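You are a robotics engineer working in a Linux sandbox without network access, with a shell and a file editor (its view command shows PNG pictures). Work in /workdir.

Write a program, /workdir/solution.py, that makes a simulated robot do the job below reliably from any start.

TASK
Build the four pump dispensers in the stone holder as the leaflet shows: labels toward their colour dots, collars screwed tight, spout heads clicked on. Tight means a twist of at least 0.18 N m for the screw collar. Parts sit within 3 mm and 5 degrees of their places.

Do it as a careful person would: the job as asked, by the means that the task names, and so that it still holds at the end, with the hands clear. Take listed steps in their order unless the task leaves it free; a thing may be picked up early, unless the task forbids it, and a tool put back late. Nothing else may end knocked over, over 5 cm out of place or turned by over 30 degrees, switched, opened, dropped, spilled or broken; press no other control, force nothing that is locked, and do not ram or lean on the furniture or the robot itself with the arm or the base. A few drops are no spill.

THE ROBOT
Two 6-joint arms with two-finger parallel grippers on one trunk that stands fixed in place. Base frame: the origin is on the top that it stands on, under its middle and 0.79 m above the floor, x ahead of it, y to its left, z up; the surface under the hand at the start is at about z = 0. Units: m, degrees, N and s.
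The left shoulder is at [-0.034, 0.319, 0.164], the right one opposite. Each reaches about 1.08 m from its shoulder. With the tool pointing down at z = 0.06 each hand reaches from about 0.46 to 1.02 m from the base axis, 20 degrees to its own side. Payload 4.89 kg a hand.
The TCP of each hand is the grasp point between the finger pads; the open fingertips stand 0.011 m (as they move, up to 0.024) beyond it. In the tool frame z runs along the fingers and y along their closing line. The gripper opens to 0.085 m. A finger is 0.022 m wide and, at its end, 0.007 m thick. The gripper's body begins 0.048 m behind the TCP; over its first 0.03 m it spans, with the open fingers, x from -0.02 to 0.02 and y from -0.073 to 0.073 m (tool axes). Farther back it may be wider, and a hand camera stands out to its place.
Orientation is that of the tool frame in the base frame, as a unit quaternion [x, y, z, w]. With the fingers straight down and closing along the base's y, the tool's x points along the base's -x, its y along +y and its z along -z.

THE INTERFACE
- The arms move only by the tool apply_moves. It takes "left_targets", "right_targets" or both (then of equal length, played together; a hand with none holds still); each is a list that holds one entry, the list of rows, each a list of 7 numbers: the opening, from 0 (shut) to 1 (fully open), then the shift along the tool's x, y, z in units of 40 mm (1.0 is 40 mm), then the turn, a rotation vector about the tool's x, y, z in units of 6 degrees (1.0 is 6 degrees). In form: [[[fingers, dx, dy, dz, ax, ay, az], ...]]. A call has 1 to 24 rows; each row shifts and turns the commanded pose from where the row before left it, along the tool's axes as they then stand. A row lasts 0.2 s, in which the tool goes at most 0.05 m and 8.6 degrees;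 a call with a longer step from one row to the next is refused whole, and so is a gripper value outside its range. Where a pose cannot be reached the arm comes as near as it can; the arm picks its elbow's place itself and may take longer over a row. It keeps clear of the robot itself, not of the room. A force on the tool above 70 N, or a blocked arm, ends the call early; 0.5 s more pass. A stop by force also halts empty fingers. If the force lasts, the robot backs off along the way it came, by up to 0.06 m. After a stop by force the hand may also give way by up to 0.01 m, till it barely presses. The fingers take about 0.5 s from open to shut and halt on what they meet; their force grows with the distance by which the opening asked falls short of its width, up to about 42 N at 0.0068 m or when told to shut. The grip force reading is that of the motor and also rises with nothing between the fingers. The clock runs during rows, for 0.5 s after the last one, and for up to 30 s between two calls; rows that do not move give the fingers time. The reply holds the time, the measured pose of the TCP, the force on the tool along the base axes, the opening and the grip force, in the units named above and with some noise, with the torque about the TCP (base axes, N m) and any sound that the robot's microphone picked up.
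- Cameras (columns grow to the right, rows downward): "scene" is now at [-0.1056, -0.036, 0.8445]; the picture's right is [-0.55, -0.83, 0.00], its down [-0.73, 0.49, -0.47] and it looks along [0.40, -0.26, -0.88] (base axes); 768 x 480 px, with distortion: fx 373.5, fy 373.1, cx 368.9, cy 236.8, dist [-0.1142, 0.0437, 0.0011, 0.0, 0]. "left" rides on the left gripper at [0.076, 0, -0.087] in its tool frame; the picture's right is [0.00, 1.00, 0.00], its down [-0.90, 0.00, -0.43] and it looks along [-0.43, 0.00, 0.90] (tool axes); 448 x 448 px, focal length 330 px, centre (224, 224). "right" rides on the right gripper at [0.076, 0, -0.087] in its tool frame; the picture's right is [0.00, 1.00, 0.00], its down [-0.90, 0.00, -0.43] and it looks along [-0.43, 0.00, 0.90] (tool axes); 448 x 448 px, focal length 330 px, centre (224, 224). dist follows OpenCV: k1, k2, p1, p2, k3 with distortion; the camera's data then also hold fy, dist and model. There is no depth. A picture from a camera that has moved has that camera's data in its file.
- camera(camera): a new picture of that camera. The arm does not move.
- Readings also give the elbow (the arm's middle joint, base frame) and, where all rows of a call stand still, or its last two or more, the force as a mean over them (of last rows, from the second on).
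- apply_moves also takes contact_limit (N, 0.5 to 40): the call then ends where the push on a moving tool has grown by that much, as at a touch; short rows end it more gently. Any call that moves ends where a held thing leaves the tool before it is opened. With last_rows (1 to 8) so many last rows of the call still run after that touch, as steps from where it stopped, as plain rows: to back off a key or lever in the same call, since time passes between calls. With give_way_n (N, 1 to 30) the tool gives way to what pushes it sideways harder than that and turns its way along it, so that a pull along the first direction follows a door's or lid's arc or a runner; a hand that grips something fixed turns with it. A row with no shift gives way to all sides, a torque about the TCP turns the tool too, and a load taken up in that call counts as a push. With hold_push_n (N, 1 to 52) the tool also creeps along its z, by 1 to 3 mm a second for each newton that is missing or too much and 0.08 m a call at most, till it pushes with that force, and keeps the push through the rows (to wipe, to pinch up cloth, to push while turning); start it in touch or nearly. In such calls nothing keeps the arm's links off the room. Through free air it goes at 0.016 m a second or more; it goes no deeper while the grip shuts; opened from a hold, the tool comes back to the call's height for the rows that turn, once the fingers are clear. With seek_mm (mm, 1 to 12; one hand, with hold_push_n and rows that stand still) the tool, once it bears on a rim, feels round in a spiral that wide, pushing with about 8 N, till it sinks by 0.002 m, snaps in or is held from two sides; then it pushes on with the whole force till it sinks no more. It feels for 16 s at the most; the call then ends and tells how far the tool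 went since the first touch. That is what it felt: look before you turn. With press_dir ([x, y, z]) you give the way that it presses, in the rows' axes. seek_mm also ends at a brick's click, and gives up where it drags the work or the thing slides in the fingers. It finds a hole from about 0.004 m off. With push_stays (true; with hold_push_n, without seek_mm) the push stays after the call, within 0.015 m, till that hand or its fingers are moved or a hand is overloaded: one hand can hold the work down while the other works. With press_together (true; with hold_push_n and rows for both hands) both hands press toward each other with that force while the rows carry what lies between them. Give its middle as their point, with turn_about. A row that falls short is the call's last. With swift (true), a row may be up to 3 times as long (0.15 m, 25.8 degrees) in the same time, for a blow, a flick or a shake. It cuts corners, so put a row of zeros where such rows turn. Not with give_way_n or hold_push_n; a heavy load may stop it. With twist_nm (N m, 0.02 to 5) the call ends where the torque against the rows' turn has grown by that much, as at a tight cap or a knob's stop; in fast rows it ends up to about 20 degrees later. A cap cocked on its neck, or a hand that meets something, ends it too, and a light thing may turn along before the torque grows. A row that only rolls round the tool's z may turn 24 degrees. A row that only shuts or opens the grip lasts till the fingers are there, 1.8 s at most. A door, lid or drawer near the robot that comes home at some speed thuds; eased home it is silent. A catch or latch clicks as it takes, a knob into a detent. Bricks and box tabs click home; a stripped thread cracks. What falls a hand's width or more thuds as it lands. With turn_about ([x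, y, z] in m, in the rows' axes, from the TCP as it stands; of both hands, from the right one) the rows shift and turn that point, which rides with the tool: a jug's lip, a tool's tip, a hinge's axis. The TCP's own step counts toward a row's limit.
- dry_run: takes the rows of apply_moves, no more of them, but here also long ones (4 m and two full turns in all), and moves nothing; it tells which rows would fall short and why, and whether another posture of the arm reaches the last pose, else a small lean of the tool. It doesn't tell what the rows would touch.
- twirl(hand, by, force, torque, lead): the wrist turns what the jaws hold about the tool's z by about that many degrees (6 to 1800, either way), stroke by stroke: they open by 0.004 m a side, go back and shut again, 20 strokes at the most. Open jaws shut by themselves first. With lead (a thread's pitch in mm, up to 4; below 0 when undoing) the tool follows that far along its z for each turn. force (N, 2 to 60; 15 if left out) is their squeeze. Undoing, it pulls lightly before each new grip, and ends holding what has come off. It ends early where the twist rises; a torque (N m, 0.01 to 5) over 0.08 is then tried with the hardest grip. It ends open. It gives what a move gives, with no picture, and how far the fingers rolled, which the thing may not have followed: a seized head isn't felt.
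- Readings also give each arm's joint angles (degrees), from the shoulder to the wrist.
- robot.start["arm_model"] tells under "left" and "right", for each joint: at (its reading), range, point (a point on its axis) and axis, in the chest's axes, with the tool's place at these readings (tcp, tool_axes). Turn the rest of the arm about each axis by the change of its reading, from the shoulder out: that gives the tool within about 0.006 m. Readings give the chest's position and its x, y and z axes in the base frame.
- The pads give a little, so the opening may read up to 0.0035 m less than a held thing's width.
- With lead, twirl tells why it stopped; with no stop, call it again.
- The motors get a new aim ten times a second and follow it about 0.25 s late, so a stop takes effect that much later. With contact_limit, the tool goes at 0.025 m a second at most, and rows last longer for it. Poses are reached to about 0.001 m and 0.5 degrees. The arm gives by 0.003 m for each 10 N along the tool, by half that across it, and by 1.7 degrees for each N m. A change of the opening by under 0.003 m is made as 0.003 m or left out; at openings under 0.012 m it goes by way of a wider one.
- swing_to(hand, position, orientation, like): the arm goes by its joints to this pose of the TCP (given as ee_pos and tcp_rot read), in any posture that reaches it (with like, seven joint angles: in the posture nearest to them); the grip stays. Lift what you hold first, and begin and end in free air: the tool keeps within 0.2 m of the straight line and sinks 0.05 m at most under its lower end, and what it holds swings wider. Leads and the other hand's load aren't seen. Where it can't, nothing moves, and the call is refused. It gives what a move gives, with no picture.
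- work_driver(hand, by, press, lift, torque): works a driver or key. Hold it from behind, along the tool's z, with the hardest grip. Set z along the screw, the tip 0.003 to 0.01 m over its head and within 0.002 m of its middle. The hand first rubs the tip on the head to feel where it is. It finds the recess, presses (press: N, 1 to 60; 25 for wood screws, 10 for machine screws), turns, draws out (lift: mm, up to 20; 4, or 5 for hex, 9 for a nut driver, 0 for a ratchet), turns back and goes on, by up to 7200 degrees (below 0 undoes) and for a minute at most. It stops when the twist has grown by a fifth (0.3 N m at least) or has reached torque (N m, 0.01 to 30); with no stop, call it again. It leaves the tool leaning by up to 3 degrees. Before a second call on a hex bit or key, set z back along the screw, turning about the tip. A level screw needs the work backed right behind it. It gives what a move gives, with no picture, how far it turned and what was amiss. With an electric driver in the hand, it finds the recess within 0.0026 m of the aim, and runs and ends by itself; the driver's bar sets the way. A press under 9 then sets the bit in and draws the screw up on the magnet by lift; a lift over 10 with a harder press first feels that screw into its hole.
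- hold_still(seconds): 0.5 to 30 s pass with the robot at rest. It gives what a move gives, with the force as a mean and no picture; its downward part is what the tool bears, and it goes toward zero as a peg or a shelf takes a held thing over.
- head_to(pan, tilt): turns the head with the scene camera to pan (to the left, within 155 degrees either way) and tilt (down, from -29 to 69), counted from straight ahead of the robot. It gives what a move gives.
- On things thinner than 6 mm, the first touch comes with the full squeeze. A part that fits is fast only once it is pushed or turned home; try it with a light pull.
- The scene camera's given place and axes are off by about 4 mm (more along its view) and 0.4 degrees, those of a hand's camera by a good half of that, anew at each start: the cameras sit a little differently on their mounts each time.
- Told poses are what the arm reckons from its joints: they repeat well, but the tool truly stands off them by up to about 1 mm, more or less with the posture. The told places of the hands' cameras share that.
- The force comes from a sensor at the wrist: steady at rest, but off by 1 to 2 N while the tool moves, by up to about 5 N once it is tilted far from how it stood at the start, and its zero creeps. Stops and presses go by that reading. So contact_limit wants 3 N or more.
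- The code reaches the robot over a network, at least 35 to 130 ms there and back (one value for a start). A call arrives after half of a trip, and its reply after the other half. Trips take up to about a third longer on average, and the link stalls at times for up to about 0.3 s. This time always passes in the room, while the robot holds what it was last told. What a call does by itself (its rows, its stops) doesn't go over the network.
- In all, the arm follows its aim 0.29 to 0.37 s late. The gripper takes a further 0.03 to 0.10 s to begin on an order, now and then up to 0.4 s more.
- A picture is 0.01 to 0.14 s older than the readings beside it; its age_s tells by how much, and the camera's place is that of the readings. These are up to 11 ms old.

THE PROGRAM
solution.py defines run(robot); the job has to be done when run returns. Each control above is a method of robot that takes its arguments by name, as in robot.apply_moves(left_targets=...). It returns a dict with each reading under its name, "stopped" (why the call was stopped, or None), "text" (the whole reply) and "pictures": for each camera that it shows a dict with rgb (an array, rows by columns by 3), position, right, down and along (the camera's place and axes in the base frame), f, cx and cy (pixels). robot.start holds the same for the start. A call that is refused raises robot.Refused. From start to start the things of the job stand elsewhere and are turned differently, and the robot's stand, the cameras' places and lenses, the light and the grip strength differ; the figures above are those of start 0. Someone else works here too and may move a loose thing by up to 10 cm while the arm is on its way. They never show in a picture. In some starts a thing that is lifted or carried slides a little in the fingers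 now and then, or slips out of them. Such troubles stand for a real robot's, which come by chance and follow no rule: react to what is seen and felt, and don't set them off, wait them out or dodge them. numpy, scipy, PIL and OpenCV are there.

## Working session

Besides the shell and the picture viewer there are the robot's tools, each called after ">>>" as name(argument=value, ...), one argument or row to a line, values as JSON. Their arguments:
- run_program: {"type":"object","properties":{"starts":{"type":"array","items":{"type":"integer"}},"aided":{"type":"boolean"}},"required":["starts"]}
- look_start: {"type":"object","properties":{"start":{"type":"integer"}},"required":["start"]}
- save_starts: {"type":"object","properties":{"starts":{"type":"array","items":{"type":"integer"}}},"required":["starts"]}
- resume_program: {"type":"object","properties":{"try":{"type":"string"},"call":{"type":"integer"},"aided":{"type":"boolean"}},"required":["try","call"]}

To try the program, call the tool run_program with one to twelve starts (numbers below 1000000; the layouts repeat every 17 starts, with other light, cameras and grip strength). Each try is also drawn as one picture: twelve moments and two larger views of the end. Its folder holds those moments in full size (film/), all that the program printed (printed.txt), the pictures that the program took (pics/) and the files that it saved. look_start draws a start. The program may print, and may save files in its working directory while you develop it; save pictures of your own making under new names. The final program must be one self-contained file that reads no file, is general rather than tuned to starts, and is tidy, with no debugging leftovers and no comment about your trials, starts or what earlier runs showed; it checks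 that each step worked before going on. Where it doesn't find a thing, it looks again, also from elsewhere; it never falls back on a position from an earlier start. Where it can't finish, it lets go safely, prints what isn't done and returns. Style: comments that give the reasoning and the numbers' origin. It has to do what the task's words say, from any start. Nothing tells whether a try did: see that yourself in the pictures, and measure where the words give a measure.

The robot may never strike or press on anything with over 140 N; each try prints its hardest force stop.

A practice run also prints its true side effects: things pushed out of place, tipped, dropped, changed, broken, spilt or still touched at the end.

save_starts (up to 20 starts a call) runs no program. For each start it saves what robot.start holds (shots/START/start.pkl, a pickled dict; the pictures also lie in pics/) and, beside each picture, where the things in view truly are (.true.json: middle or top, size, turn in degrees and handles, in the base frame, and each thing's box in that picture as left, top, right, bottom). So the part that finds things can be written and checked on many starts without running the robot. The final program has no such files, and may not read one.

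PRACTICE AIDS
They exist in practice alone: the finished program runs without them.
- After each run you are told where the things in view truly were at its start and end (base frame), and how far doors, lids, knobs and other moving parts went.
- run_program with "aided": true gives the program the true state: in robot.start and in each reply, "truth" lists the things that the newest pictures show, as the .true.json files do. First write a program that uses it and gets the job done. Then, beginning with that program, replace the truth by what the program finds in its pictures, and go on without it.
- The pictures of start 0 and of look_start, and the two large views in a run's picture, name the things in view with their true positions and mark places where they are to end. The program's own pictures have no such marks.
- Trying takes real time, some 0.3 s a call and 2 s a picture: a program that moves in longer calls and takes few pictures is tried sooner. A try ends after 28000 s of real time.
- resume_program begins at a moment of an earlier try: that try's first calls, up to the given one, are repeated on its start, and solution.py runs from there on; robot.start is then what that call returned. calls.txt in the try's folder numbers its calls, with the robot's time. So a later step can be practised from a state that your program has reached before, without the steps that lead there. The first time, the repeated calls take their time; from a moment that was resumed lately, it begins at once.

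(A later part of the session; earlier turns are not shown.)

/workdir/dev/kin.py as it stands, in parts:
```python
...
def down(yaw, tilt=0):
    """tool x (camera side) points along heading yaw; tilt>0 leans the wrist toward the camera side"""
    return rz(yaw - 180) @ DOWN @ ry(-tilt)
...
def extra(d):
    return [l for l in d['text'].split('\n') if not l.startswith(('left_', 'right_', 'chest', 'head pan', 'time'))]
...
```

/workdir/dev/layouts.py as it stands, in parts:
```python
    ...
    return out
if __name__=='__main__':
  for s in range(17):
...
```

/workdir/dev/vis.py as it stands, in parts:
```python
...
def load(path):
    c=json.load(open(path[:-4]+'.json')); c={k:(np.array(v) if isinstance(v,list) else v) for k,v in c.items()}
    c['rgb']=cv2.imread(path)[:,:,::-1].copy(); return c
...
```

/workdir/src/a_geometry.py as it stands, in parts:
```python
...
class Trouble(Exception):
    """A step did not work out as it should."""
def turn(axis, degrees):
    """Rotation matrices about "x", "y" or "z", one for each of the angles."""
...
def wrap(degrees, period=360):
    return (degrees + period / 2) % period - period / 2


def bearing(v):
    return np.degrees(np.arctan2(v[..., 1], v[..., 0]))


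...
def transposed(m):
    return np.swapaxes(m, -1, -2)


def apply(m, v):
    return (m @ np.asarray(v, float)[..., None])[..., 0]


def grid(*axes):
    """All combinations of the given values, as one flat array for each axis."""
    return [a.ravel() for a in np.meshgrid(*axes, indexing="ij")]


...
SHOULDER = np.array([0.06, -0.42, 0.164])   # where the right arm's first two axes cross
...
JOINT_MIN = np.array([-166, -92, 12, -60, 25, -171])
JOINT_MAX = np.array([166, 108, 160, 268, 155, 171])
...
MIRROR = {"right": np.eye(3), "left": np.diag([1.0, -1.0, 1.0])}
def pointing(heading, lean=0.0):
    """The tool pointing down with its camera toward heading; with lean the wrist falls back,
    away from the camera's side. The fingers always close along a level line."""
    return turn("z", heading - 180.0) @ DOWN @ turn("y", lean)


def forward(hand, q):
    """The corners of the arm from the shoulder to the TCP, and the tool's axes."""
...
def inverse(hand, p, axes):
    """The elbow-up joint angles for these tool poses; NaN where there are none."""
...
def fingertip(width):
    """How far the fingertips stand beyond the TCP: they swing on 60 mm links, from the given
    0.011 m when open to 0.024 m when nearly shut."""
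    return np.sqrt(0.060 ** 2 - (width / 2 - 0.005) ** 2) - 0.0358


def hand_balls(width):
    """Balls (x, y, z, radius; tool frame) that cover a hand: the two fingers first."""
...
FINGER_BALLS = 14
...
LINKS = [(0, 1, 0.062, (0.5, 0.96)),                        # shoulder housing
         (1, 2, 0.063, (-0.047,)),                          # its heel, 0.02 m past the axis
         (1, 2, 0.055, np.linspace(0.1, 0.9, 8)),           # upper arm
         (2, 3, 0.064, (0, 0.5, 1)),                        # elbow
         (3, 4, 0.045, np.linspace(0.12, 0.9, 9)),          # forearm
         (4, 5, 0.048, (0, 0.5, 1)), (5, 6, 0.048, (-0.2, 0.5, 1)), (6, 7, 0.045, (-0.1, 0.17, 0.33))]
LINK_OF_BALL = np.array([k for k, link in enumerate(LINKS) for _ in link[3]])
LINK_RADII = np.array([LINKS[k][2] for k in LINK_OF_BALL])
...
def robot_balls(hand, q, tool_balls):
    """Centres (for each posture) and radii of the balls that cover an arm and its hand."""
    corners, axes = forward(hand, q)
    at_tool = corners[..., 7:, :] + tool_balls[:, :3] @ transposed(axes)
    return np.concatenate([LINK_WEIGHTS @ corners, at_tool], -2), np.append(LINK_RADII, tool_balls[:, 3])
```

```bash
cd /workdir; cat > src/b_room.py <<'E'


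# ---------------------------------------------------------------------------------------------
# The room, as far as the arms must keep off it, and paths through it.
# ---------------------------------------------------------------------------------------------
def block(middle, half_x, half_y, top, yaw=0.0, corner=0.0, bottom=-1.0):
    """An upright prism with rounded corners."""
    return (middle[0], middle[1], np.cos(np.radians(yaw)), np.sin(np.radians(yaw)),
            half_x, half_y, corner, bottom, top)


def post(middle, radius, top, bottom=-1.0):
    return block(middle, radius, radius, top, corner=radius, bottom=bottom)


def distances(points, blocks):
    """Signed distance from each point to the nearest of the blocks."""
    if not len(blocks):
        return np.ones(points.shape[:-1])
    x, y, c, s, half_x, half_y, corner, bottom, top = np.array(blocks, np.float32).T
    points = points.astype(np.float32)
    dx, dy, z = points[..., :1] - x, points[..., 1:2] - y, points[..., 2:]
    a, b = abs(c * dx + s * dy) - half_x + corner, abs(c * dy - s * dx) - half_y + corner
    outside = lambda a, b: np.hypot(np.maximum(a, 0), np.maximum(b, 0)) + np.minimum(np.maximum(a, b), 0)
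    return outside(outside(a, b) - corner, np.maximum(bottom - z, z - top)).min(-1)


def gaps(centres, radii, other_centres, other_radii):
    """The narrowest gap between two sets of balls."""
    apart = np.linalg.norm(centres[..., :, None, :] - other_centres[..., None, :, :], axis=-1)
    return (apart - radii[:, None] - other_radii).min((-1, -2))


# The far side of the bench holds the leaflet, which leans back from x = 0.47 m, and other
# people's bottles, up to 0.27 m high; the wall comes at 0.69 m. All of it is taken as one stair.
BACKDROP = [block((x + 1, 0), 1, 3, top) for x, top in
            ((0.475, 0.06), (0.505, 0.21), (0.550, 0.285), (0.660, 2.0))]
CLUTTER = 0.055   # trays, the rack, a brush, a pack of wipes: only fingers go lower than this
CEILING = 0.115   # no loose part is higher, wherever somebody may have put it since we looked
# Out of the other arm's way: the left arm over its own side, the right one upright and turned back.
PARKED = {"left": np.array([-8.0, -20, 110, 90, 90, 0]), "right": np.array([160.0, 5, 25, 30, 90, 0])}
OTHER = {"left": "right", "right": "left"}


class Room:
    def __init__(self, scene_camera):
        # The robot refuses to come nearer than about 0.1 m to the axis of a base.
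        self.bases = {hand: [post(SHOULDER @ m, 0.100, 0.12), post(SHOULDER @ m, 0.088, 0.245)]
                      for hand, m in MIRROR.items()}
        self.fixed = BACKDROP + [post((0, 0), 0.055, 0.17)]
        for t in np.linspace(0, 1, 6):   # the mast, up to the scene camera
            p = (1 - t) * np.array([-0.02, 0, 0.22]) + t * scene_camera
            self.fixed.append(post(p, 0.05 + 0.02 * t, p[2] + 0.08, p[2] - 0.08))
        self.random = np.random.default_rng(0)

    def leeway(self, hand, q, tool_balls, blocks, other_q, close):
        """By how much (m) each posture clears everything, beyond the margins; below 0 it is out.
        In close work the fingers may come down between things; otherwise all stays above them."""
        shape, q = np.shape(q)[:-1], np.reshape(q, (-1, 6))
        with np.errstate(invalid="ignore"):
            valid = np.all((q >= JOINT_MIN) & (q <= JOINT_MAX), -1)
        result, q = np.full(len(q), -1.0), q[valid]
        centres, radii = robot_balls(hand, q, tool_balls)
        link = np.append(LINK_OF_BALL, np.full(len(tool_balls), len(LINKS)))
        finger = np.isin(np.arange(len(link)), len(LINK_OF_BALL) + np.arange(FINGER_BALLS))
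        shoulder, upper, fore, wrist, tool = link < 2, link < 3, link == 4, link > 4, link == len(LINKS)
        margin = np.where(shoulder, 0.003, np.where(finger, 0.0015, 0.006) if close else 0.012)
        floor = np.where(shoulder | (finger & close), -1, CLUTTER if close else CEILING)
        other = robot_balls(OTHER[hand], other_q, hand_balls(0.085))
        # With the wrist over the base's own offset circle, the base would have to whip round.
        corners = forward(hand, q)[0]
        off_axis = np.linalg.norm((corners[:, 6] - corners[:, 0])[:, :2], axis=-1)
        result[valid] = np.min([
            (distances(centres, blocks) - radii - margin).min(-1),
            (distances(centres, self.fixed + self.bases[OTHER[hand]]) - radii - 0.003).min(-1),
            (distances(centres[:, wrist], self.bases[hand]) - radii[wrist] - 0.003).min(-1),
            (centres[..., 2] - radii - floor).min(-1),
            gaps(centres, radii, *other) - 0.025,
            gaps(centres[:, wrist], radii[wrist], centres[:, upper], radii[upper]) - 0.022,
            gaps(centres[:, tool], radii[tool], centres[:, fore], radii[fore]) - 0.010,
            off_axis - 0.160], 0)
        return result.reshape(shape)

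    def path(self, hand, start, goal, tool_balls, blocks, other_q):
        """Postures from start to goal with clear joint-linear moves between them, or None."""
        leeway = lambda q: self.leeway(hand, q, tool_balls, blocks, other_q, False)
        # An arm that stands a little too near something may still leave.
        allowed = max(min(leeway(start), 0) - 0.002, -0.05)
        length = lambda a, b: np.abs((b - a) * [0.8, 0.8, 0.5, 0.3, 0.3, 0.1]).sum(-1)

        def clear(a, b):
            way = np.linspace(a, b, int(length(a, b) / 1.2) + 2)   # steps of about 0.02 m
            need = allowed * np.clip(1 - length(start, way) / 15, 0, 1) - 0.002
            return all((leeway(way[part]) >= need[part]).all() for part in (np.s_[::5], np.s_[:]))

        if clear(start, goal):
            return [start, goal]
        # The shoulder housing turns with the base: what stands in its way bars every path.
        housing = robot_balls(hand, np.linspace(start, goal, 60), tool_balls)[0][:, LINK_OF_BALL.searchsorted(1) - 1]
        if (distances(housing, blocks) < LINK_RADII[0]).any():
            return None
        t = self.random.uniform(-0.1, 1.1, (400, 1))
        vias = start + t * (goal - start)
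        pitch = vias[:, 1] + vias[:, 2] - vias[:, 3]
        vias[:, :3] += self.random.normal(0, 1, (400, 3)) * [12, 25, 35] * self.random.uniform(0.2, 1, (400, 1))
        vias[:, 3] = vias[:, 1] + vias[:, 2] - pitch   # keeps the tool's lean
        vias[:, 5] = start[5] + self.random.uniform(0, 1, 400) * (goal[5] - start[5])
        vias = vias[leeway(vias) > 0.005]
        from_start, to_goal = [], []
        for via in vias[np.argsort(length(start, vias) + length(vias, goal))][:80]:
            first, last = clear(start, via), clear(via, goal)
            if first and last:
                return [start, via, goal]
            from_start += [via] * first
            to_goal += [via] * last
        pairs = sorted(((a, b) for a in from_start for b in to_goal),
                       key=lambda w: length(start, w[0]) + length(*w) + length(w[1], goal))
        return next(([start, a, b, goal] for a, b in pairs[:120] if clear(a, b)), None)


class Arm:
    """One arm: its readings and its simple moves."""
    FULL = 0.085   # the gripper's widest opening

    def __init__(self, robot, hand):
        self.robot, self.hand = robot, hand
        self.opening = self.FULL   # as last asked
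        self.load = None           # the thing in the fingers, in the tool's frame
        self.read(robot.start)

    def read(self, reply):
        reading = lambda name: np.array(reply[f"{self.hand}_{name}"], float)
        self.p, self.axes = reading("ee_pos"), Rotation.from_quat(reading("tcp_rot")).as_matrix()
        self.q = np.delete(reading("joint angles"), 2)   # the third of the seven is a dummy
        self.width, self.force, self.torque = float(reading("gripper_width")), reading("wrist_force"), reading("moment")
        self.reply = reply
        return reply

    def rows(self, points, axes, opening=None):
        """Rows that lead from the measured pose through these poses."""
        points, axes = np.vstack([self.p, points]), np.concatenate([[self.axes], axes])
        back = transposed(axes[:-1])
        shifts = apply(back, np.diff(points, axis=0)) / 0.04
        turns = Rotation.from_matrix(back @ axes[1:]).as_rotvec(degrees=True) / 6
        fingers = np.full(len(shifts), (self.opening if opening is None else opening) / self.FULL)
        return np.column_stack([fingers, shifts, turns]).tolist()

    def still(self, count=1, opening=None):
        return [[(self.opening if opening is None else opening) / self.FULL] + [0.0] * 6] * count

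    def play(self, rows, **options):
        self.opening = rows[-1][0] * self.FULL
        reply = self.read(self.robot.apply_moves(**{f"{self.hand}_targets": [rows]}, **options))
        if "out of reach" in reply["text"] and not reply["stopped"] and not options:
            self.short = True
        return reply

    def grip(self, opening):
        self.play(self.still(1, opening))
        return self.width

    def line(self, p, axes=None, step=0.035, opening=None, rest=0, **options):
        """Goes straight to a pose; tells whether the move was stopped."""
        axes = self.axes if axes is None else axes
        swing = Rotation.from_matrix(self.axes.T @ axes).as_rotvec()
        count = int(max(np.linalg.norm(p - self.p) / step, np.degrees(np.linalg.norm(swing)) / 7.5)) + 1
        t = np.arange(1, count + 1)[:, None] / count
        rows = self.rows(self.p + t * (p - self.p), self.axes @ Rotation.from_rotvec(t * swing).as_matrix(), opening)
        rows += self.still(rest, opening)
        return any(self.play(rows[i:i + 24], **options)["stopped"] for i in range(0, len(rows), 24))

    def follow(self, path, opening=None):
        """Follows joint-linear moves by rows of at most 0.04 m and 7.5 degrees; tells whether
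        the move was stopped."""
        way = np.concatenate([np.linspace(a, b, 100) for a, b in zip(path, path[1:])])
        corners, axes = forward(self.hand, way)
        shift = np.linalg.norm(np.diff(corners[:, 7], axis=0), axis=-1)
        swing = np.degrees(Rotation.from_matrix(transposed(axes[:-1]) @ axes[1:]).magnitude())
        done = np.append(0, np.cumsum(np.maximum(shift / 0.04, swing / 7.5) + 1e-6))
        marks = np.linspace(0, done[-1], int(done[-1]) + 2)[1:]
        corners, axes = forward(self.hand, np.column_stack([np.interp(marks, done, q) for q in way.T]))
        for i in range(0, len(marks), 24):
            if self.play(self.rows(corners[i:i + 24, 7], axes[i:i + 24], opening))["stopped"]:
                return True
        return False

    def swing(self, q):
        corners, axes = forward(self.hand, q)
        self.read(self.robot.swing_to(hand=self.hand, position=corners[7].tolist(), like=np.insert(q, 2, 0).tolist(),
                                      orientation=Rotation.from_matrix(axes).as_quat().tolist()))
E
python3 - <<'E'
import re
s=open('/workdir/src/b_room.py').read()
s=s.replace('''        reply = self.read(self.robot.apply_moves(**{f"{self.hand}_targets": [rows]}, **options))
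        if "out of reach" in reply["text"] and not reply["stopped"] and not options:
            self.short = True
        return reply
''','''        return self.read(self.robot.apply_moves(**{f"{self.hand}_targets": [rows]}, **options))
''')
open('/workdir/src/b_room.py','w').write(s)
E
cat > dev/t6.py <<'E'
exec(open('/workdir/src/a_geometry.py').read()+open('/workdir/src/b_room.py').read())
import pickle,time
np.set_printoptions(precision=3,suppress=True,linewidth=200)
for s in list(range(22))+[34,38,51,68,85]:
    d=pickle.load(open(f'/workdir/shots/{s}/start.pkl','rb')); room=Room(d['pictures']['scene']['position'])
    ql,qr=[np.delete(d[h+'_joint angles'],2) for h in ('left','right')]; HB=hand_balls(0.085)
    t=time.time(); pl=room.path('left',ql,PARKED['left'],HB,[],qr)
    pr=room.path('right',qr,PARKED['right'],HB,[],PARKED['left'])
    print(s,d['pictures']['scene']['position'],'%.3f %.3f'%(room.leeway('left',ql,HB,[],qr,False),room.leeway('right',qr,HB,[],ql,False)),pl and len(pl),pr and np.round(pr[1:-1]).tolist(),'%.1f'%(time.time()-t))
print(forward('left',PARKED['left'])[0][7],forward('right',PARKED['right'])[0][7])
E
python3 dev/t6.py
```

```text
0 [-0.106 -0.036  0.845] 0.036 -0.005 2 None 12.1
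1 [-0.117 -0.036  0.837] 0.036 0.030 2 None 8.2
2 [-0.101 -0.025  0.844] 0.034 0.033 2 [[65.0, -21.0, 54.0, 32.0, 90.0, -13.0]] 5.1
3 [-0.101 -0.024  0.843] 0.034 0.034 2 [[60.0, -21.0, 56.0, 35.0, 90.0, -17.0]] 1.7
4 [-0.103 -0.033  0.845] 0.022 0.036 2 None 7.2
5 [-0.097 -0.009  0.843] 0.034 0.032 2 [[118.0, -23.0, 70.0, 47.0, 90.0, -19.0]] 3.0
6 [-0.105 -0.034  0.844] 0.035 0.030 2 None 4.7
7 [-0.1   -0.027  0.845] 0.035 0.030 2 None 6.5
8 [-0.101 -0.021  0.842] 0.034 0.036 2 None 5.5
9 [-0.096 -0.018  0.845] 0.035 0.030 2 None 5.0
10 [-0.099 -0.006  0.841] 0.034 0.036 2 None 5.2
11 [-0.116 -0.038  0.838] 0.034 0.029 2 None 5.2
12 [-0.1   -0.019  0.842] 0.036 0.000 2 [[126.0, -17.0, 62.0, 46.0, 90.0, -25.0]] 2.3
13 [-0.102 -0.029  0.844] 0.026 0.036 2 None 5.3
14 [-0.101 -0.028  0.844] 0.034 0.036 2 None 6.3
15 [-0.102 -0.038  0.849] 0.036 0.035 2 None 5.9
16 [-0.101 -0.023  0.843] 0.035 0.031 2 [[126.0, -17.0, 51.0, 35.0, 90.0, -24.0]] 1.6
17 [-0.111 -0.031  0.838] 0.036 0.030 2 None 4.6
18 [-0.1   -0.021  0.843] 0.035 0.030 2 None 5.9
19 [-0.104 -0.035  0.845] 0.034 -0.002 2 None 5.3
20 [-0.097 -0.005  0.842] 0.036 0.033 2 [[95.0, -11.0, 48.0, 37.0, 90.0, -34.0]] 4.9
21 [-0.099 -0.025  0.846] 0.036 0.036 2 None 6.5
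34 [-0.102 -0.029  0.844] 0.036 0.035 2 None 6.2
38 [-0.102 -0.03   0.844] 0.014 0.036 2 None 7.2
51 [-0.104 -0.039  0.847] 0.036 0.030 2 None 5.4
68 [-0.105 -0.028  0.841] 0.034 0.030 2 None 7.2
85 [-0.107 -0.026  0.839] 0.006 0.006 2 None 5.3
[0.422 0.336 0.321] [-0.299 -0.432  0.685]
```

```bash
cd /workdir; python3 - <<'E'
s=open('/workdir/src/b_room.py').read()
a=s.index("        t = self.random.uniform(-0.1, 1.1, (400, 1))"); b=s.index("class Arm:")
s=s[:a]+'''        # Try random stops on the way, the least roundabout first, and stops with the arm drawn in.
        vias = start + self.random.uniform(-0.1, 1.1, (300, 1)) * (goal - start)
        change = self.random.normal(0, 1, (300, 3)) * [12, 25, 35] * self.random.uniform(0.2, 1, (300, 1))
        vias[:, :3] += change
        vias[:, 3] += change[:, 1] + change[:, 2]   # keeps the tool's lean
        vias[:, 5] = start[5] + self.random.uniform(0, 1, 300) * (goal[5] - start[5])
        vias = vias[leeway(vias) > 0.005]
        vias = list(vias[np.argsort(length(start, vias) + length(vias, goal))])
        drawn_in = [np.array([q[0], -24, 54, 30, 90, 0]) for q in (start, goal)]
        from_start, to_goal = [], []
        for batch in (vias[:12], drawn_in, vias[12:60]):
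            pairs = []
            for via in batch:
                first, last = clear(start, via), clear(via, goal)
                if first and last:
                    return [start, via, goal]
                pairs += [(via, b) for b in to_goal if first] + [(a, via) for a in from_start if last]
                from_start += [via] * first
                to_goal += [via] * last
            pairs.sort(key=lambda w: length(start, w[0]) + length(*w) + length(w[1], goal))
            for a, b in pairs[:40]:
                if clear(a, b):
                    return [start, a, b, goal]
        return None


'''+s[b:]
s=s.replace('''    apart = np.linalg.norm(centres[..., :, None, :] - other_centres[..., None, :, :], axis=-1)
    return (apart - radii[:, None] - other_radii).min((-1, -2))
''','''    squares = ((centres ** 2).sum(-1)[..., None] + (other_centres ** 2).sum(-1)[..., None, :]
               - 2 * centres @ transposed(other_centres))
    return (np.sqrt(np.maximum(squares, 0)) - radii[:, None] - other_radii).min((-1, -2))
''')
s=s.replace("np.hypot(np.maximum(a, 0), np.maximum(b, 0)) + np.minimum(np.maximum(a, b), 0)","(np.sqrt(np.maximum(a, 0) ** 2 + np.maximum(b, 0) ** 2)\n                            + np.minimum(np.maximum(a, b), 0))")
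open('/workdir/src/b_room.py','w').write(s)
E
python3 dev/t6.py
```

```text
0 [-0.106 -0.036  0.845] 0.036 -0.005 2 None 1.5
1 [-0.117 -0.036  0.837] 0.036 0.030 2 [[-89.0, -24.0, 54.0, 30.0, 90.0, 0.0], [160.0, -24.0, 54.0, 30.0, 90.0, 0.0]] 0.4
2 [-0.101 -0.025  0.844] 0.034 0.033 2 [[49.0, -21.0, 56.0, 35.0, 90.0, -23.0]] 0.3
3 [-0.101 -0.024  0.843] 0.034 0.034 2 [[81.0, -13.0, 46.0, 33.0, 90.0, -29.0]] 0.2
4 [-0.103 -0.033  0.845] 0.022 0.036 2 [[-88.0, -24.0, 54.0, 30.0, 90.0, 0.0], [160.0, -24.0, 54.0, 30.0, 90.0, 0.0]] 0.5
5 [-0.097 -0.009  0.843] 0.034 0.032 2 [[-35.0, -24.0, 54.0, 30.0, 90.0, 0.0]] 0.5
6 [-0.105 -0.034  0.844] 0.035 0.030 2 [[-89.0, -24.0, 54.0, 30.0, 90.0, 0.0], [160.0, -24.0, 54.0, 30.0, 90.0, 0.0]] 0.3
7 [-0.1   -0.027  0.845] 0.035 0.030 2 [[-89.0, -24.0, 54.0, 30.0, 90.0, 0.0], [160.0, -24.0, 54.0, 30.0, 90.0, 0.0]] 0.4
8 [-0.101 -0.021  0.842] 0.034 0.036 2 [[-37.0, -24.0, 54.0, 30.0, 90.0, 0.0]] 0.5
9 [-0.096 -0.018  0.845] 0.035 0.030 2 [[-89.0, -24.0, 54.0, 30.0, 90.0, 0.0], [160.0, -24.0, 54.0, 30.0, 90.0, 0.0]] 0.3
10 [-0.099 -0.006  0.841] 0.034 0.036 2 [[-42.0, -24.0, 54.0, 30.0, 90.0, 0.0]] 0.5
11 [-0.116 -0.038  0.838] 0.034 0.029 2 [[-89.0, -24.0, 54.0, 30.0, 90.0, 0.0], [160.0, -24.0, 54.0, 30.0, 90.0, 0.0]] 0.3
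12 [-0.1   -0.019  0.842] 0.036 0.000 2 [[140.0, -12.0, 43.0, 31.0, 90.0, -3.0]] 0.2
13 [-0.102 -0.029  0.844] 0.026 0.036 2 [[-45.0, -24.0, 54.0, 30.0, 90.0, 0.0], [160.0, -24.0, 54.0, 30.0, 90.0, 0.0]] 0.5
14 [-0.101 -0.028  0.844] 0.034 0.036 2 [[-88.0, -24.0, 54.0, 30.0, 90.0, 0.0], [160.0, -24.0, 54.0, 30.0, 90.0, 0.0]] 0.5
15 [-0.102 -0.038  0.849] 0.036 0.035 2 [[-89.0, -24.0, 54.0, 30.0, 90.0, 0.0], [160.0, -24.0, 54.0, 30.0, 90.0, 0.0]] 0.4
16 [-0.101 -0.023  0.843] 0.035 0.031 2 [[115.0, -11.0, 42.0, 31.0, 90.0, -15.0]] 0.2
17 [-0.111 -0.031  0.838] 0.036 0.030 2 [[-89.0, -24.0, 54.0, 30.0, 90.0, 0.0], [160.0, -24.0, 54.0, 30.0, 90.0, 0.0]] 0.4
18 [-0.1   -0.021  0.843] 0.035 0.030 2 [[-89.0, -24.0, 54.0, 30.0, 90.0, 0.0], [160.0, -24.0, 54.0, 30.0, 90.0, 0.0]] 0.4
19 [-0.104 -0.035  0.845] 0.034 -0.002 2 None 1.4
20 [-0.097 -0.005  0.842] 0.036 0.033 2 [[-27.0, -22.0, 89.0, 67.0, 90.0, -44.0], [115.0, -9.0, 42.0, 33.0, 90.0, -16.0]] 0.4
21 [-0.099 -0.025  0.846] 0.036 0.036 2 [[-88.0, -24.0, 54.0, 30.0, 90.0, 0.0], [160.0, -24.0, 54.0, 30.0, 90.0, 0.0]] 0.6
34 [-0.102 -0.029  0.844] 0.036 0.035 2 [[-89.0, -24.0, 54.0, 30.0, 90.0, 0.0], [160.0, -24.0, 54.0, 30.0, 90.0, 0.0]] 0.5
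38 [-0.102 -0.03   0.844] 0.014 0.036 2 [[-89.0, -24.0, 54.0, 30.0, 90.0, 0.0], [160.0, -24.0, 54.0, 30.0, 90.0, 0.0]] 0.5
51 [-0.104 -0.039  0.847] 0.036 0.030 2 [[-89.0, -24.0, 54.0, 30.0, 90.0, 0.0], [160.0, -24.0, 54.0, 30.0, 90.0, 0.0]] 0.3
68 [-0.105 -0.028  0.841] 0.034 0.030 2 [[-89.0, -24.0, 54.0, 30.0, 90.0, 0.0], [160.0, -24.0, 54.0, 30.0, 90.0, 0.0]] 0.4
85 [-0.107 -0.026  0.839] 0.006 0.006 2 None 1.4
[0.422 0.336 0.321] [-0.299 -0.432  0.685]
```

```bash
cd /workdir; cat > src/c_things.py <<'E'


# ---------------------------------------------------------------------------------------------
# The parts of the set (m). Each has its origin in the middle of its foot, z up, and its front
# (dots, label, spout) toward its own -y.
# ---------------------------------------------------------------------------------------------
POCKET_X = (-0.102, -0.034, 0.034, 0.102)
POCKET_FLOOR, HOLDER_TOP = 0.010, 0.032
HEIGHT = {"holder": HOLDER_TOP, "bottle": 0.093, "pump": 0.102, "collar": 0.017, "head": 0.020}
# Height of a part's foot over the bottle's foot when it is home.
HOME = {"bottle": 0.0, "pump": 0.023, "collar": 0.081, "head": 0.1125}
STEPS = ("bottle", "pump", "collar", "head")   # the leaflet's order
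# Balls (x, y, z, radius) that cover a carried part.
BALLS = {"bottle": [(x, y, z, 0.019) for x in (-0.008, 0.008) for y in (-0.008, 0.008) for z in (0.019, 0.05)],
         "pump": [(0, 0, z, r) for z, r in ((0.003, 0.003), (0.014, 0.005), (0.028, 0.006), (0.045, 0.009), (0.065, 0.012))],
         "collar": [(0, 0, 0.015, 0.017)],
         "head": [(0, 0, 0.012, 0.012), (0, -0.022, 0.014, 0.009)]}


class Thing:
    def __init__(self, kind, p, yaw=0.0, axes=None):
        self.kind, self.p = kind, np.array(p, float)
        self.axes = turn("z", yaw) if axes is None else axes
        self.colour = None   # of a bottle, as its place in the row of dots
        self.faced = kind != "bottle"   # whether we know which side is its front

    @property
    def yaw(self):
        return bearing(self.axes[:, 0])

    def at(self, x, y, z):
        return self.p + self.axes @ (x, y, z)

    def moved(self, p, axes):
        """A copy of this thing in another pose."""
        other = Thing(self.kind, p, axes=axes)
        other.colour, other.faced = self.colour, self.faced
        return other

    def carried_by(self, p, axes):
        """From a tool's frame to the room."""
        return self.moved(p + axes @ self.p, axes @ self.axes)

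    def seen_from(self, p, axes):
        """From the room to a tool's frame."""
        return self.moved(axes.T @ (self.p - p), axes.T @ self.axes)

    def blocks(self):
        p, top = self.p, self.p[2] + HEIGHT[self.kind]
        if self.kind == "holder":
            return [block(p, 0.140, 0.043, top, self.yaw)]
        if self.kind == "bottle":
            return [block(p, 0.022, 0.022, top - 0.015, self.yaw, 0.007), post(p, 0.012, top)]
        if self.kind == "pump":
            return [post(p, 0.012, top - 0.030), post(p, 0.007, top - 0.018), post(p, 0.004, top)]
        if self.kind == "collar":
            return [post(p, 0.016, top, p[2])]
        return [post(p, 0.010, top, p[2]), block(self.at(0, -0.015, 0), 0.0045, 0.015, top, self.yaw, bottom=p[2])]
E
cat > src/e_job.py <<'E'


# ---------------------------------------------------------------------------------------------
# Taking and placing.
# ---------------------------------------------------------------------------------------------
# Width between the pads, opening to come down with, and the height over the part's foot that the
# pads stay above: a bottle is held by its upper body, a pump by the boss over its flange.
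GRIP = {"bottle": (0.044, 0.060, 0.048), "pump": (0.0135, 0.034, 0.0735),
        "collar": (0.030, 0.046, 0.003), "head": (0.020, 0.036, 0.003)}
HOVER_PICK, HOVER_PLACE = 0.128, 0.160   # heights of a part's foot: over the rack, over the heads
LEANS = np.array([0.0, 15, 25, 35, 45])


def grip_pose(thing, heading, lean):
    """The tool's pose on an upright part. Its axis crosses the pads 6 mm from their tips."""
    width, _, low = GRIP[thing.kind]
    axes, angle = pointing(heading, lean), np.radians(lean)
    height = low + 0.006 * np.cos(angle) + 0.011 * np.sin(angle)
    return thing.p + np.multiply.outer(height, UP) - (fingertip(width) - 0.006) * axes[..., 2], axes


def hover_rise(thing, hover):
    return max(hover - thing.p[2], 0.03)


class Plan:
    """Which hand takes which part to which place, and how it is turned at either end."""
    def __init__(self, cost, hand, thing, goal, lean, heading, goal_heading):
        self.cost, self.hand, self.thing, self.goal = cost, hand, thing, goal
        self.lean, self.heading, self.goal_heading = lean, heading, goal_heading


class Job:
    def __init__(self, robot):
        self.robot = robot
        self.arms = {hand: Arm(robot, hand) for hand in ("left", "right")}
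        self.room = Room(robot.start["pictures"]["scene"]["position"])
        self.eyes = Eyes(robot)
        self.holder, self.rack = None, []
        self.loose = []                       # parts that are still to be fitted
        self.built = [[] for _ in POCKET_X]   # the kinds of part that each pocket has got
        self.hand = "left"                    # the one that is out; the other one is parked

    # ----- what stands where -----
    def home(self, kind, pocket):
        """A part as it is to end."""
        return Thing(kind, self.holder.at(POCKET_X[pocket], 0, POCKET_FLOOR + HOME[kind]), self.holder.yaw)

    def things(self):
        fitted = [self.home(kind, k) for k, kinds in enumerate(self.built) for kind in kinds]
        return self.loose + fitted + [self.holder] * (self.holder is not None)

    def blocks(self, but=None, reach=0.0):
        """All that is known to be in the way, but for the parts whose axis is at `but`."""
        keep = lambda t: but is None or t.kind == "holder" or np.linalg.norm((t.p - but)[:2]) > 0.004
        return self.rack + [b for thing in self.things() if keep(thing) for b in thing.blocks()]

    # ----- getting about -----
    def tool_balls(self, width, load=None):
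        balls = [(*load.at(x, y, z), r) for x, y, z, r in BALLS[load.kind]] if load else []
        return np.vstack([hand_balls(width)] + balls)

    def travel(self, arm, goal, opening=None):
        """Takes the arm to a posture, over and around everything."""
        for _ in range(3):
            width = arm.width if opening is None else max(arm.width, opening)
            path = self.room.path(arm.hand, arm.q, goal, self.tool_balls(width, arm.load), self.blocks(),
                                  self.arms[OTHER[arm.hand]].q)
            if path is None:
                raise Trouble(f"the {arm.hand} arm finds no clear way")
            if arm.follow(path, opening):
                raise Trouble(f"the {arm.hand} arm was stopped: {arm.reply['stopped']}")
            if np.linalg.norm(arm.p - forward(arm.hand, goal)[0][7]) < 0.015 and abs(arm.q - goal).max() < 6:
                return
        raise Trouble(f"the {arm.hand} arm did not arrive")

    def use(self, hand):
        """Parks the other arm and returns this one."""
        other = self.arms[OTHER[hand]]
        if abs(other.q - PARKED[other.hand]).max() > 6:
            self.travel(other, PARKED[other.hand])
        self.hand = hand
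        return self.arms[hand]

    def unfold(self, arm):
        """An arm may start bent over backwards, elbow down. Rows can't bring it out of that."""
        usual = inverse(arm.hand, arm.p, arm.axes)
        if abs(usual - arm.q)[:5].max() < 5:
            return
        for q1, q2 in ((-24, 80), (-30, 95), (-15, 70), (-24, 54)):
            try:
                return arm.swing(np.array([np.clip(arm.q[0], -160, 160), q1, q2, q1 + q2, 90, np.clip(arm.q[5], -160, 160)]))
            except self.robot.Refused:
                continue
        raise Trouble(f"the {arm.hand} arm can't be brought into its working posture")

    # ----- choosing a hand and a grip -----
    def column_costs(self, hand, thing, headings, leans, opening, hover):
        """What it costs to work on this part straight up and down; infinite where it can't be done."""
        p, axes = grip_pose(thing, headings, leans)
        rise = hover_rise(thing, hover) * np.array([0, 0.1, 0.25, 0.5, 0.75, 1])
        q = inverse(hand, p[:, None] + rise[:, None] * UP, axes[:, None])
        balls, other, blocks = hand_balls(opening), PARKED[OTHER[hand]], self.blocks(thing.p)
        leeway = self.room.leeway(hand, q[:, 0], balls, blocks, other, True)
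        ok = leeway > 0
        leeway[ok] = np.minimum(self.room.leeway(hand, q[ok], balls, blocks, other, True).min(-1),
                                self.room.leeway(hand, q[ok, -1], balls, blocks, other, False) + 0.004)
        # Room for the fingers counts most, then an upright tool, then joints far from their ends.
        strain = np.maximum(abs(q[..., 5]).max(-1) - 140, 0) + np.maximum(30 - q[..., 2].min(-1), 0)
        cost = 2500 * np.maximum(0.008 - leeway, 0) + 0.4 * leans + 0.2 * strain + 0.02 * abs(q[:, 0, 5])
        return np.where(leeway > 0, cost, np.inf)

    def plans(self, hand, thing, goal):
        """The best way for each lean of the tool, for this hand to bring the thing to its goal."""
        width, opening, _ = GRIP[thing.kind]
        if thing.kind in ("pump", "collar"):   # round: either end may be turned at will
            headings, leans = grid(np.arange(0.0, 360, 10), LEANS)
            goal_headings = headings
        else:   # a bottle is held by any two opposite sides, a head across its spout
            sides = np.arange(0, 360, 90) if thing.kind == "bottle" else np.add.outer([90, 270], [-12, 0, 12]).ravel()
            sides, leans = grid(sides, LEANS[:3])
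            headings, goal_headings = thing.yaw + sides, goal.yaw + sides
        here = self.column_costs(hand, thing, headings, leans, opening, HOVER_PICK)
        if not np.isfinite(here).any():
            return []
        there = self.column_costs(hand, goal, goal_headings, leans, width + 0.010, HOVER_PLACE)
        if thing.kind in ("pump", "collar"):
            pairs = [[np.argmin(np.where(leans == lean, cost, np.inf)) for cost in (here, there)] for lean in LEANS]
            pairs = [(i, j) for (i, j), lean in zip(pairs, LEANS) if leans[i] == leans[j] == lean]
        else:
            here = here + 0.6 * abs(wrap(sides, 90))
            pairs = [(i, i) for i in range(len(here))]
        return [Plan(here[i] + there[j], hand, thing, goal, leans[i], headings[i], goal_headings[j])
                for i, j in pairs if np.isfinite(here[i] + there[j])]

    def hover(self, hand, thing, heading, lean, height):
        p, axes = grip_pose(thing, heading, lean)
        return inverse(hand, p + hover_rise(thing, height) * UP, axes)

    def passable(self, plan):
        """Whether the arm gets to the part, on to its goal, and back to its parking place."""
        stops = [self.arms[plan.hand].q, self.hover(plan.hand, plan.thing, plan.heading, plan.lean, HOVER_PICK),
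                 self.hover(plan.hand, plan.goal, plan.goal_heading, plan.lean, HOVER_PLACE), PARKED[plan.hand]]
        load = plan.thing.seen_from(*grip_pose(plan.thing, plan.heading, plan.lean))
        empty, loaded = hand_balls(Arm.FULL), self.tool_balls(GRIP[load.kind][0], load)
        legs = [(empty, self.blocks()), (loaded, self.blocks(plan.thing.p)), (empty, self.blocks() + plan.goal.blocks())]
        return all(self.room.path(plan.hand, a, b, balls, blocks, PARKED[OTHER[plan.hand]]) is not None
                   for a, b, (balls, blocks) in zip(stops, stops[1:], legs))

    def choose(self, pairs):
        """The best plan for any of these (thing, goal) pairs, or None. Changing hands costs extra."""
        plans = [plan for thing, goal in pairs for hand in self.arms for plan in self.plans(hand, thing, goal)]
        plans.sort(key=lambda plan: plan.cost + 8 * (plan.hand != self.hand))
        return next((plan for plan in plans[:12] if self.passable(plan)), None)
E
cat > dev/sim.py <<'E'
import pickle,time,sys,json,glob
src=''.join(open(f'/workdir/src/{f}.py').read() for f in ('a_geometry','b_room','c_things'))+'\nclass Eyes:\n    def __init__(s,r): pass\n'+open('/workdir/src/e_job.py').read()
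exec(src)
np.set_printoptions(precision=3,suppress=True,linewidth=200)
class FakeRobot:
    start=pickle.load(open('/workdir/shots/12/start.pkl','rb'))
def layout(rng):
    """random layouts like the 17 known ones"""
    dy=rng.choice([0.1,0.05,0,-0.05,-0.1]); T=[]
    while True:
        H=Thing('holder',[rng.uniform(0.245,0.34),rng.uniform(-0.31,-0.155)+dy,0],rng.choice([0,180,90,-90])+rng.normal(0,12))
        pts=np.array([H.at(x,y,0) for x in np.linspace(-.14,.14,9) for y in (-.043,.043)])
        if pts[:,1].min()>-0.40+dy and pts[:,1].max()<-0.06+dy and np.hypot(pts[:,0]-0.06,pts[:,1]+0.42).min()>0.12 and pts[:,0].max()<0.475: break
    for x in (0.206,0.272,0.338,0.404): T.append(Thing('pump',[x,-0.493+dy,0.009]))
    rack=[block((0.305,-0.493+dy),0.125,0.016,0.049)]
    def free(p,r): return distances(np.array([[p[0],p[1],0.01]]),rack+H.blocks()+[b for t in T for b in t.blocks()])[0]>r and np.hypot(p[0]-0.06,p[1]+0.42)>0.125
    def put(kind,f,r,yaw):
        while True:
            p=f()
            if free(p,r): T.append(Thing(kind,p,yaw)); return
    for x,y in ((0.42,-0.021),(0.42,0.057),(0.343,-0.021),(0.343,0.057)):
        if rng.random()<0.75 and free((x,y+dy),0.04): T.append(Thing('bottle',[x,y+dy,0.006],-90))
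        else: put('bottle',lambda:[rng.uniform(.24,.435),rng.uniform(-0.03,0.12)+dy,0.006],0.045,rng.uniform(0,360))
    for i in range(4):
        if rng.random()<0.6: put('collar',lambda:[rng.uniform(.18,.425),-0.435+dy+rng.uniform(-.015,.015),0.006],0.026,0)
        else: put('collar',lambda:[rng.uniform(.14,.435),rng.choice([rng.uniform(-0.59,-0.525),rng.uniform(-0.39,-0.37)],p=[.8,.2])+dy,0.0],0.026,0)
        put('head',lambda:[rng.uniform(.16,.32),rng.uniform(-0.3,0.12)+dy,0.0],0.04,rng.uniform(0,360))
    return H,T,rack
def simulate(seed):
    rng=np.random.default_rng(seed); job=Job(FakeRobot); job.holder,job.loose,job.rack=layout(rng)
    for h in job.arms: job.arms[h].q=PARKED[h].copy()
    order=rng.permutation(4)
    for t,c in zip([t for t in job.loose if t.kind=='bottle'],order): t.colour=c
    out=[]; t0=time.time()
    near=min(np.hypot(*(job.home('bottle',k).p-SHOULDER)[:2]) for k in range(4))
    for kind in STEPS:
        for n in range(4):
            todo=[k for k in range(4) if kind not in job.built[k]]
            todo.sort(key=lambda k:-np.hypot(*(job.home(kind,k).p-SHOULDER)[:2]))
            pairs=[(t,job.home(kind,t.colour if kind=='bottle' else todo[0])) for t in job.loose if t.kind==kind]
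            plan=job.choose(pairs)
            if plan is None: out.append('FAIL-%s%s'%(kind,[np.round(t.p[:2],2).tolist() for t,g in pairs])); 
            if plan is None:
                job.loose=[t for t in job.loose if t.kind!=kind]
                for k in todo: job.built[k].append(kind)
                break
            job.loose.remove(plan.thing); job.built[plan.thing.colour if kind=='bottle' else todo[0]].append(kind)
            if plan.hand!=job.hand: job.arms[job.hand].q=PARKED[job.hand].copy()
            job.hand=plan.hand; job.arms[plan.hand].q=job.hover(plan.hand,plan.goal,plan.goal_heading,plan.lean,HOVER_PLACE)
            out.append(plan.hand[0].upper()+('%.0f'%plan.lean if plan.lean else ''))
        out.append('|')
    print(seed,'rack %.2f near %.3f'%(job.rack[0][1],near),' '.join(out),'%.0fs'%(time.time()-t0),flush=True)
if __name__=='__main__':
    for s in range(int(sys.argv[1]),int(sys.argv[2])): simulate(s)
E
(OMP_NUM_THREADS=1 timeout 500 python3 dev/sim.py 0 20 > tmp/s1.txt 2>&1 &); OMP_NUM_THREADS=1 timeout 500 python3 dev/sim.py 20 40 > tmp/s2.txt 2>&1; sleep 5; cat tmp/s1.txt tmp/s2.txt
```

```text
0 rack -0.59 near 0.181 L L L L | FAIL-pump[[0.21, -0.59], [0.27, -0.59], [0.34, -0.59], [0.4, -0.59]] | L15 L35 FAIL-collar[[0.25, -0.68], [0.32, -0.68]] | L L L15 FAIL-head[[0.2, -0.38]] | 33s
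1 rack -0.49 near 0.199 L L L L | R R15 R15 R25 | R15 R25 R25 R35 | R R R L | 28s
2 rack -0.59 near 0.224 L L L L | R R R R | R R R R25 | R R R L25 | 23s
3 rack -0.59 near 0.181 L L L L | FAIL-pump[[0.21, -0.59], [0.27, -0.59], [0.34, -0.59], [0.4, -0.59]] | L25 L25 L35 FAIL-collar[[0.17, -0.66]] | L L L L | 31s
4 rack -0.54 near 0.246 L L L L | R R R R15 | R R R15 R35 | R R R L | 28s
5 rack -0.54 near 0.273 L L L L | R R R R15 | R R R R25 | R R R L | 32s
6 rack -0.49 near 0.224 L L L L | R R R15 R25 | R R15 L FAIL-collar[[0.24, -0.43]] | L L L L | 23s
7 rack -0.59 near 0.175 L L L L | R15 R25 R45 FAIL-pump[[0.21, -0.59]] | R R15 R35 L35 | L L L L | 47s
8 rack -0.54 near 0.287 L R R R | R R R R15 | R R R25 R25 | R R L L | 25s
9 rack -0.49 near 0.248 L L L L | R R R15 R25 | R R15 R15 R35 | R R R R | 30s
10 rack -0.54 near 0.203 L L L L15 | R R R R15 | R R R15 L25 | L L L L15 | 28s
11 rack -0.39 near 0.340 L L L L | L R R R25 | R L L L | L L L L | 29s
12 rack -0.54 near 0.221 L L L L | R R R R15 | R R R15 R25 | R R L25 FAIL-head[[0.19, -0.32]] | 28s
13 rack -0.59 near 0.182 L L L L | FAIL-pump[[0.21, -0.59], [0.27, -0.59], [0.34, -0.59], [0.4, -0.59]] | L25 L35 FAIL-collar[[0.3, -0.65], [0.23, -0.65]] | L L L FAIL-head[[0.31, -0.24]] | 30s
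14 rack -0.39 near 0.285 L L L L | L R R R25 | R R L R35 | R R R R15 | 32s
15 rack -0.59 near 0.270 L L L15 R | R R R R | R R15 R35 R25 | R R L R25 | 24s
16 rack -0.49 near 0.170 L L L L | R15 R15 R25 R35 | L25 FAIL-collar[[0.23, -0.55], [0.31, -0.59], [0.16, -0.54]] | L L L L | 19s
20 rack -0.59 near 0.210 L L L L | R R R R | R R R15 R35 | R R R L | 25s
21 rack -0.44 near 0.365 L L L L | R R R15 R25 | R R L L | L L L L | 29s
22 rack -0.54 near 0.227 L L L L | R R R R15 | R R15 R35 R35 | R R R L | 29s
23 rack -0.39 near 0.360 L L L L | L R R R25 | R L L L15 | L L L L | 29s
24 rack -0.44 near 0.281 L L L L | R R R15 R25 | R R R R25 | R R R R | 37s
25 rack -0.49 near 0.213 L L L L | R R R15 R25 | R R R15 R35 | R R R R | 28s
26 rack -0.59 near 0.256 L L R R | R R R R | R R R R15 | R R L FAIL-head[[0.21, -0.35]] | 23s
27 rack -0.39 near 0.383 L L L L | L R R R25 | R R R L | L L L L15 | 29s
28 rack -0.54 near 0.225 L L L L | R R R R15 | R R R15 R35 | R R R R | 29s
29 rack -0.59 near 0.214 L L L L | R R R R | R R R15 R15 | R R R FAIL-head[[0.24, -0.35]] | 26s
30 rack -0.39 near 0.260 L L L L | L R R R25 | R R R15 R25 | R R R R | 33s
31 rack -0.49 near 0.184 L L L L | R15 R15 R35 L25 | L15 L35 FAIL-collar[[0.29, -0.55], [0.34, -0.57]] | L L L L | 32s
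32 rack -0.59 near 0.251 L L L R | R R R R | R R R15 R | R R R FAIL-head[[0.19, -0.35]] | 21s
33 rack -0.59 near 0.203 L L L L | R R R R15 | R25 R35 L35 FAIL-collar[[0.34, -0.64]] | L L L L15 | 45s
34 rack -0.39 near 0.290 L L L15 L | L R R R25 | L L L L15 | L L L L | 26s
35 rack -0.39 near 0.363 L L L L | L R R R25 | R R L L25 | L L L L | 31s
```

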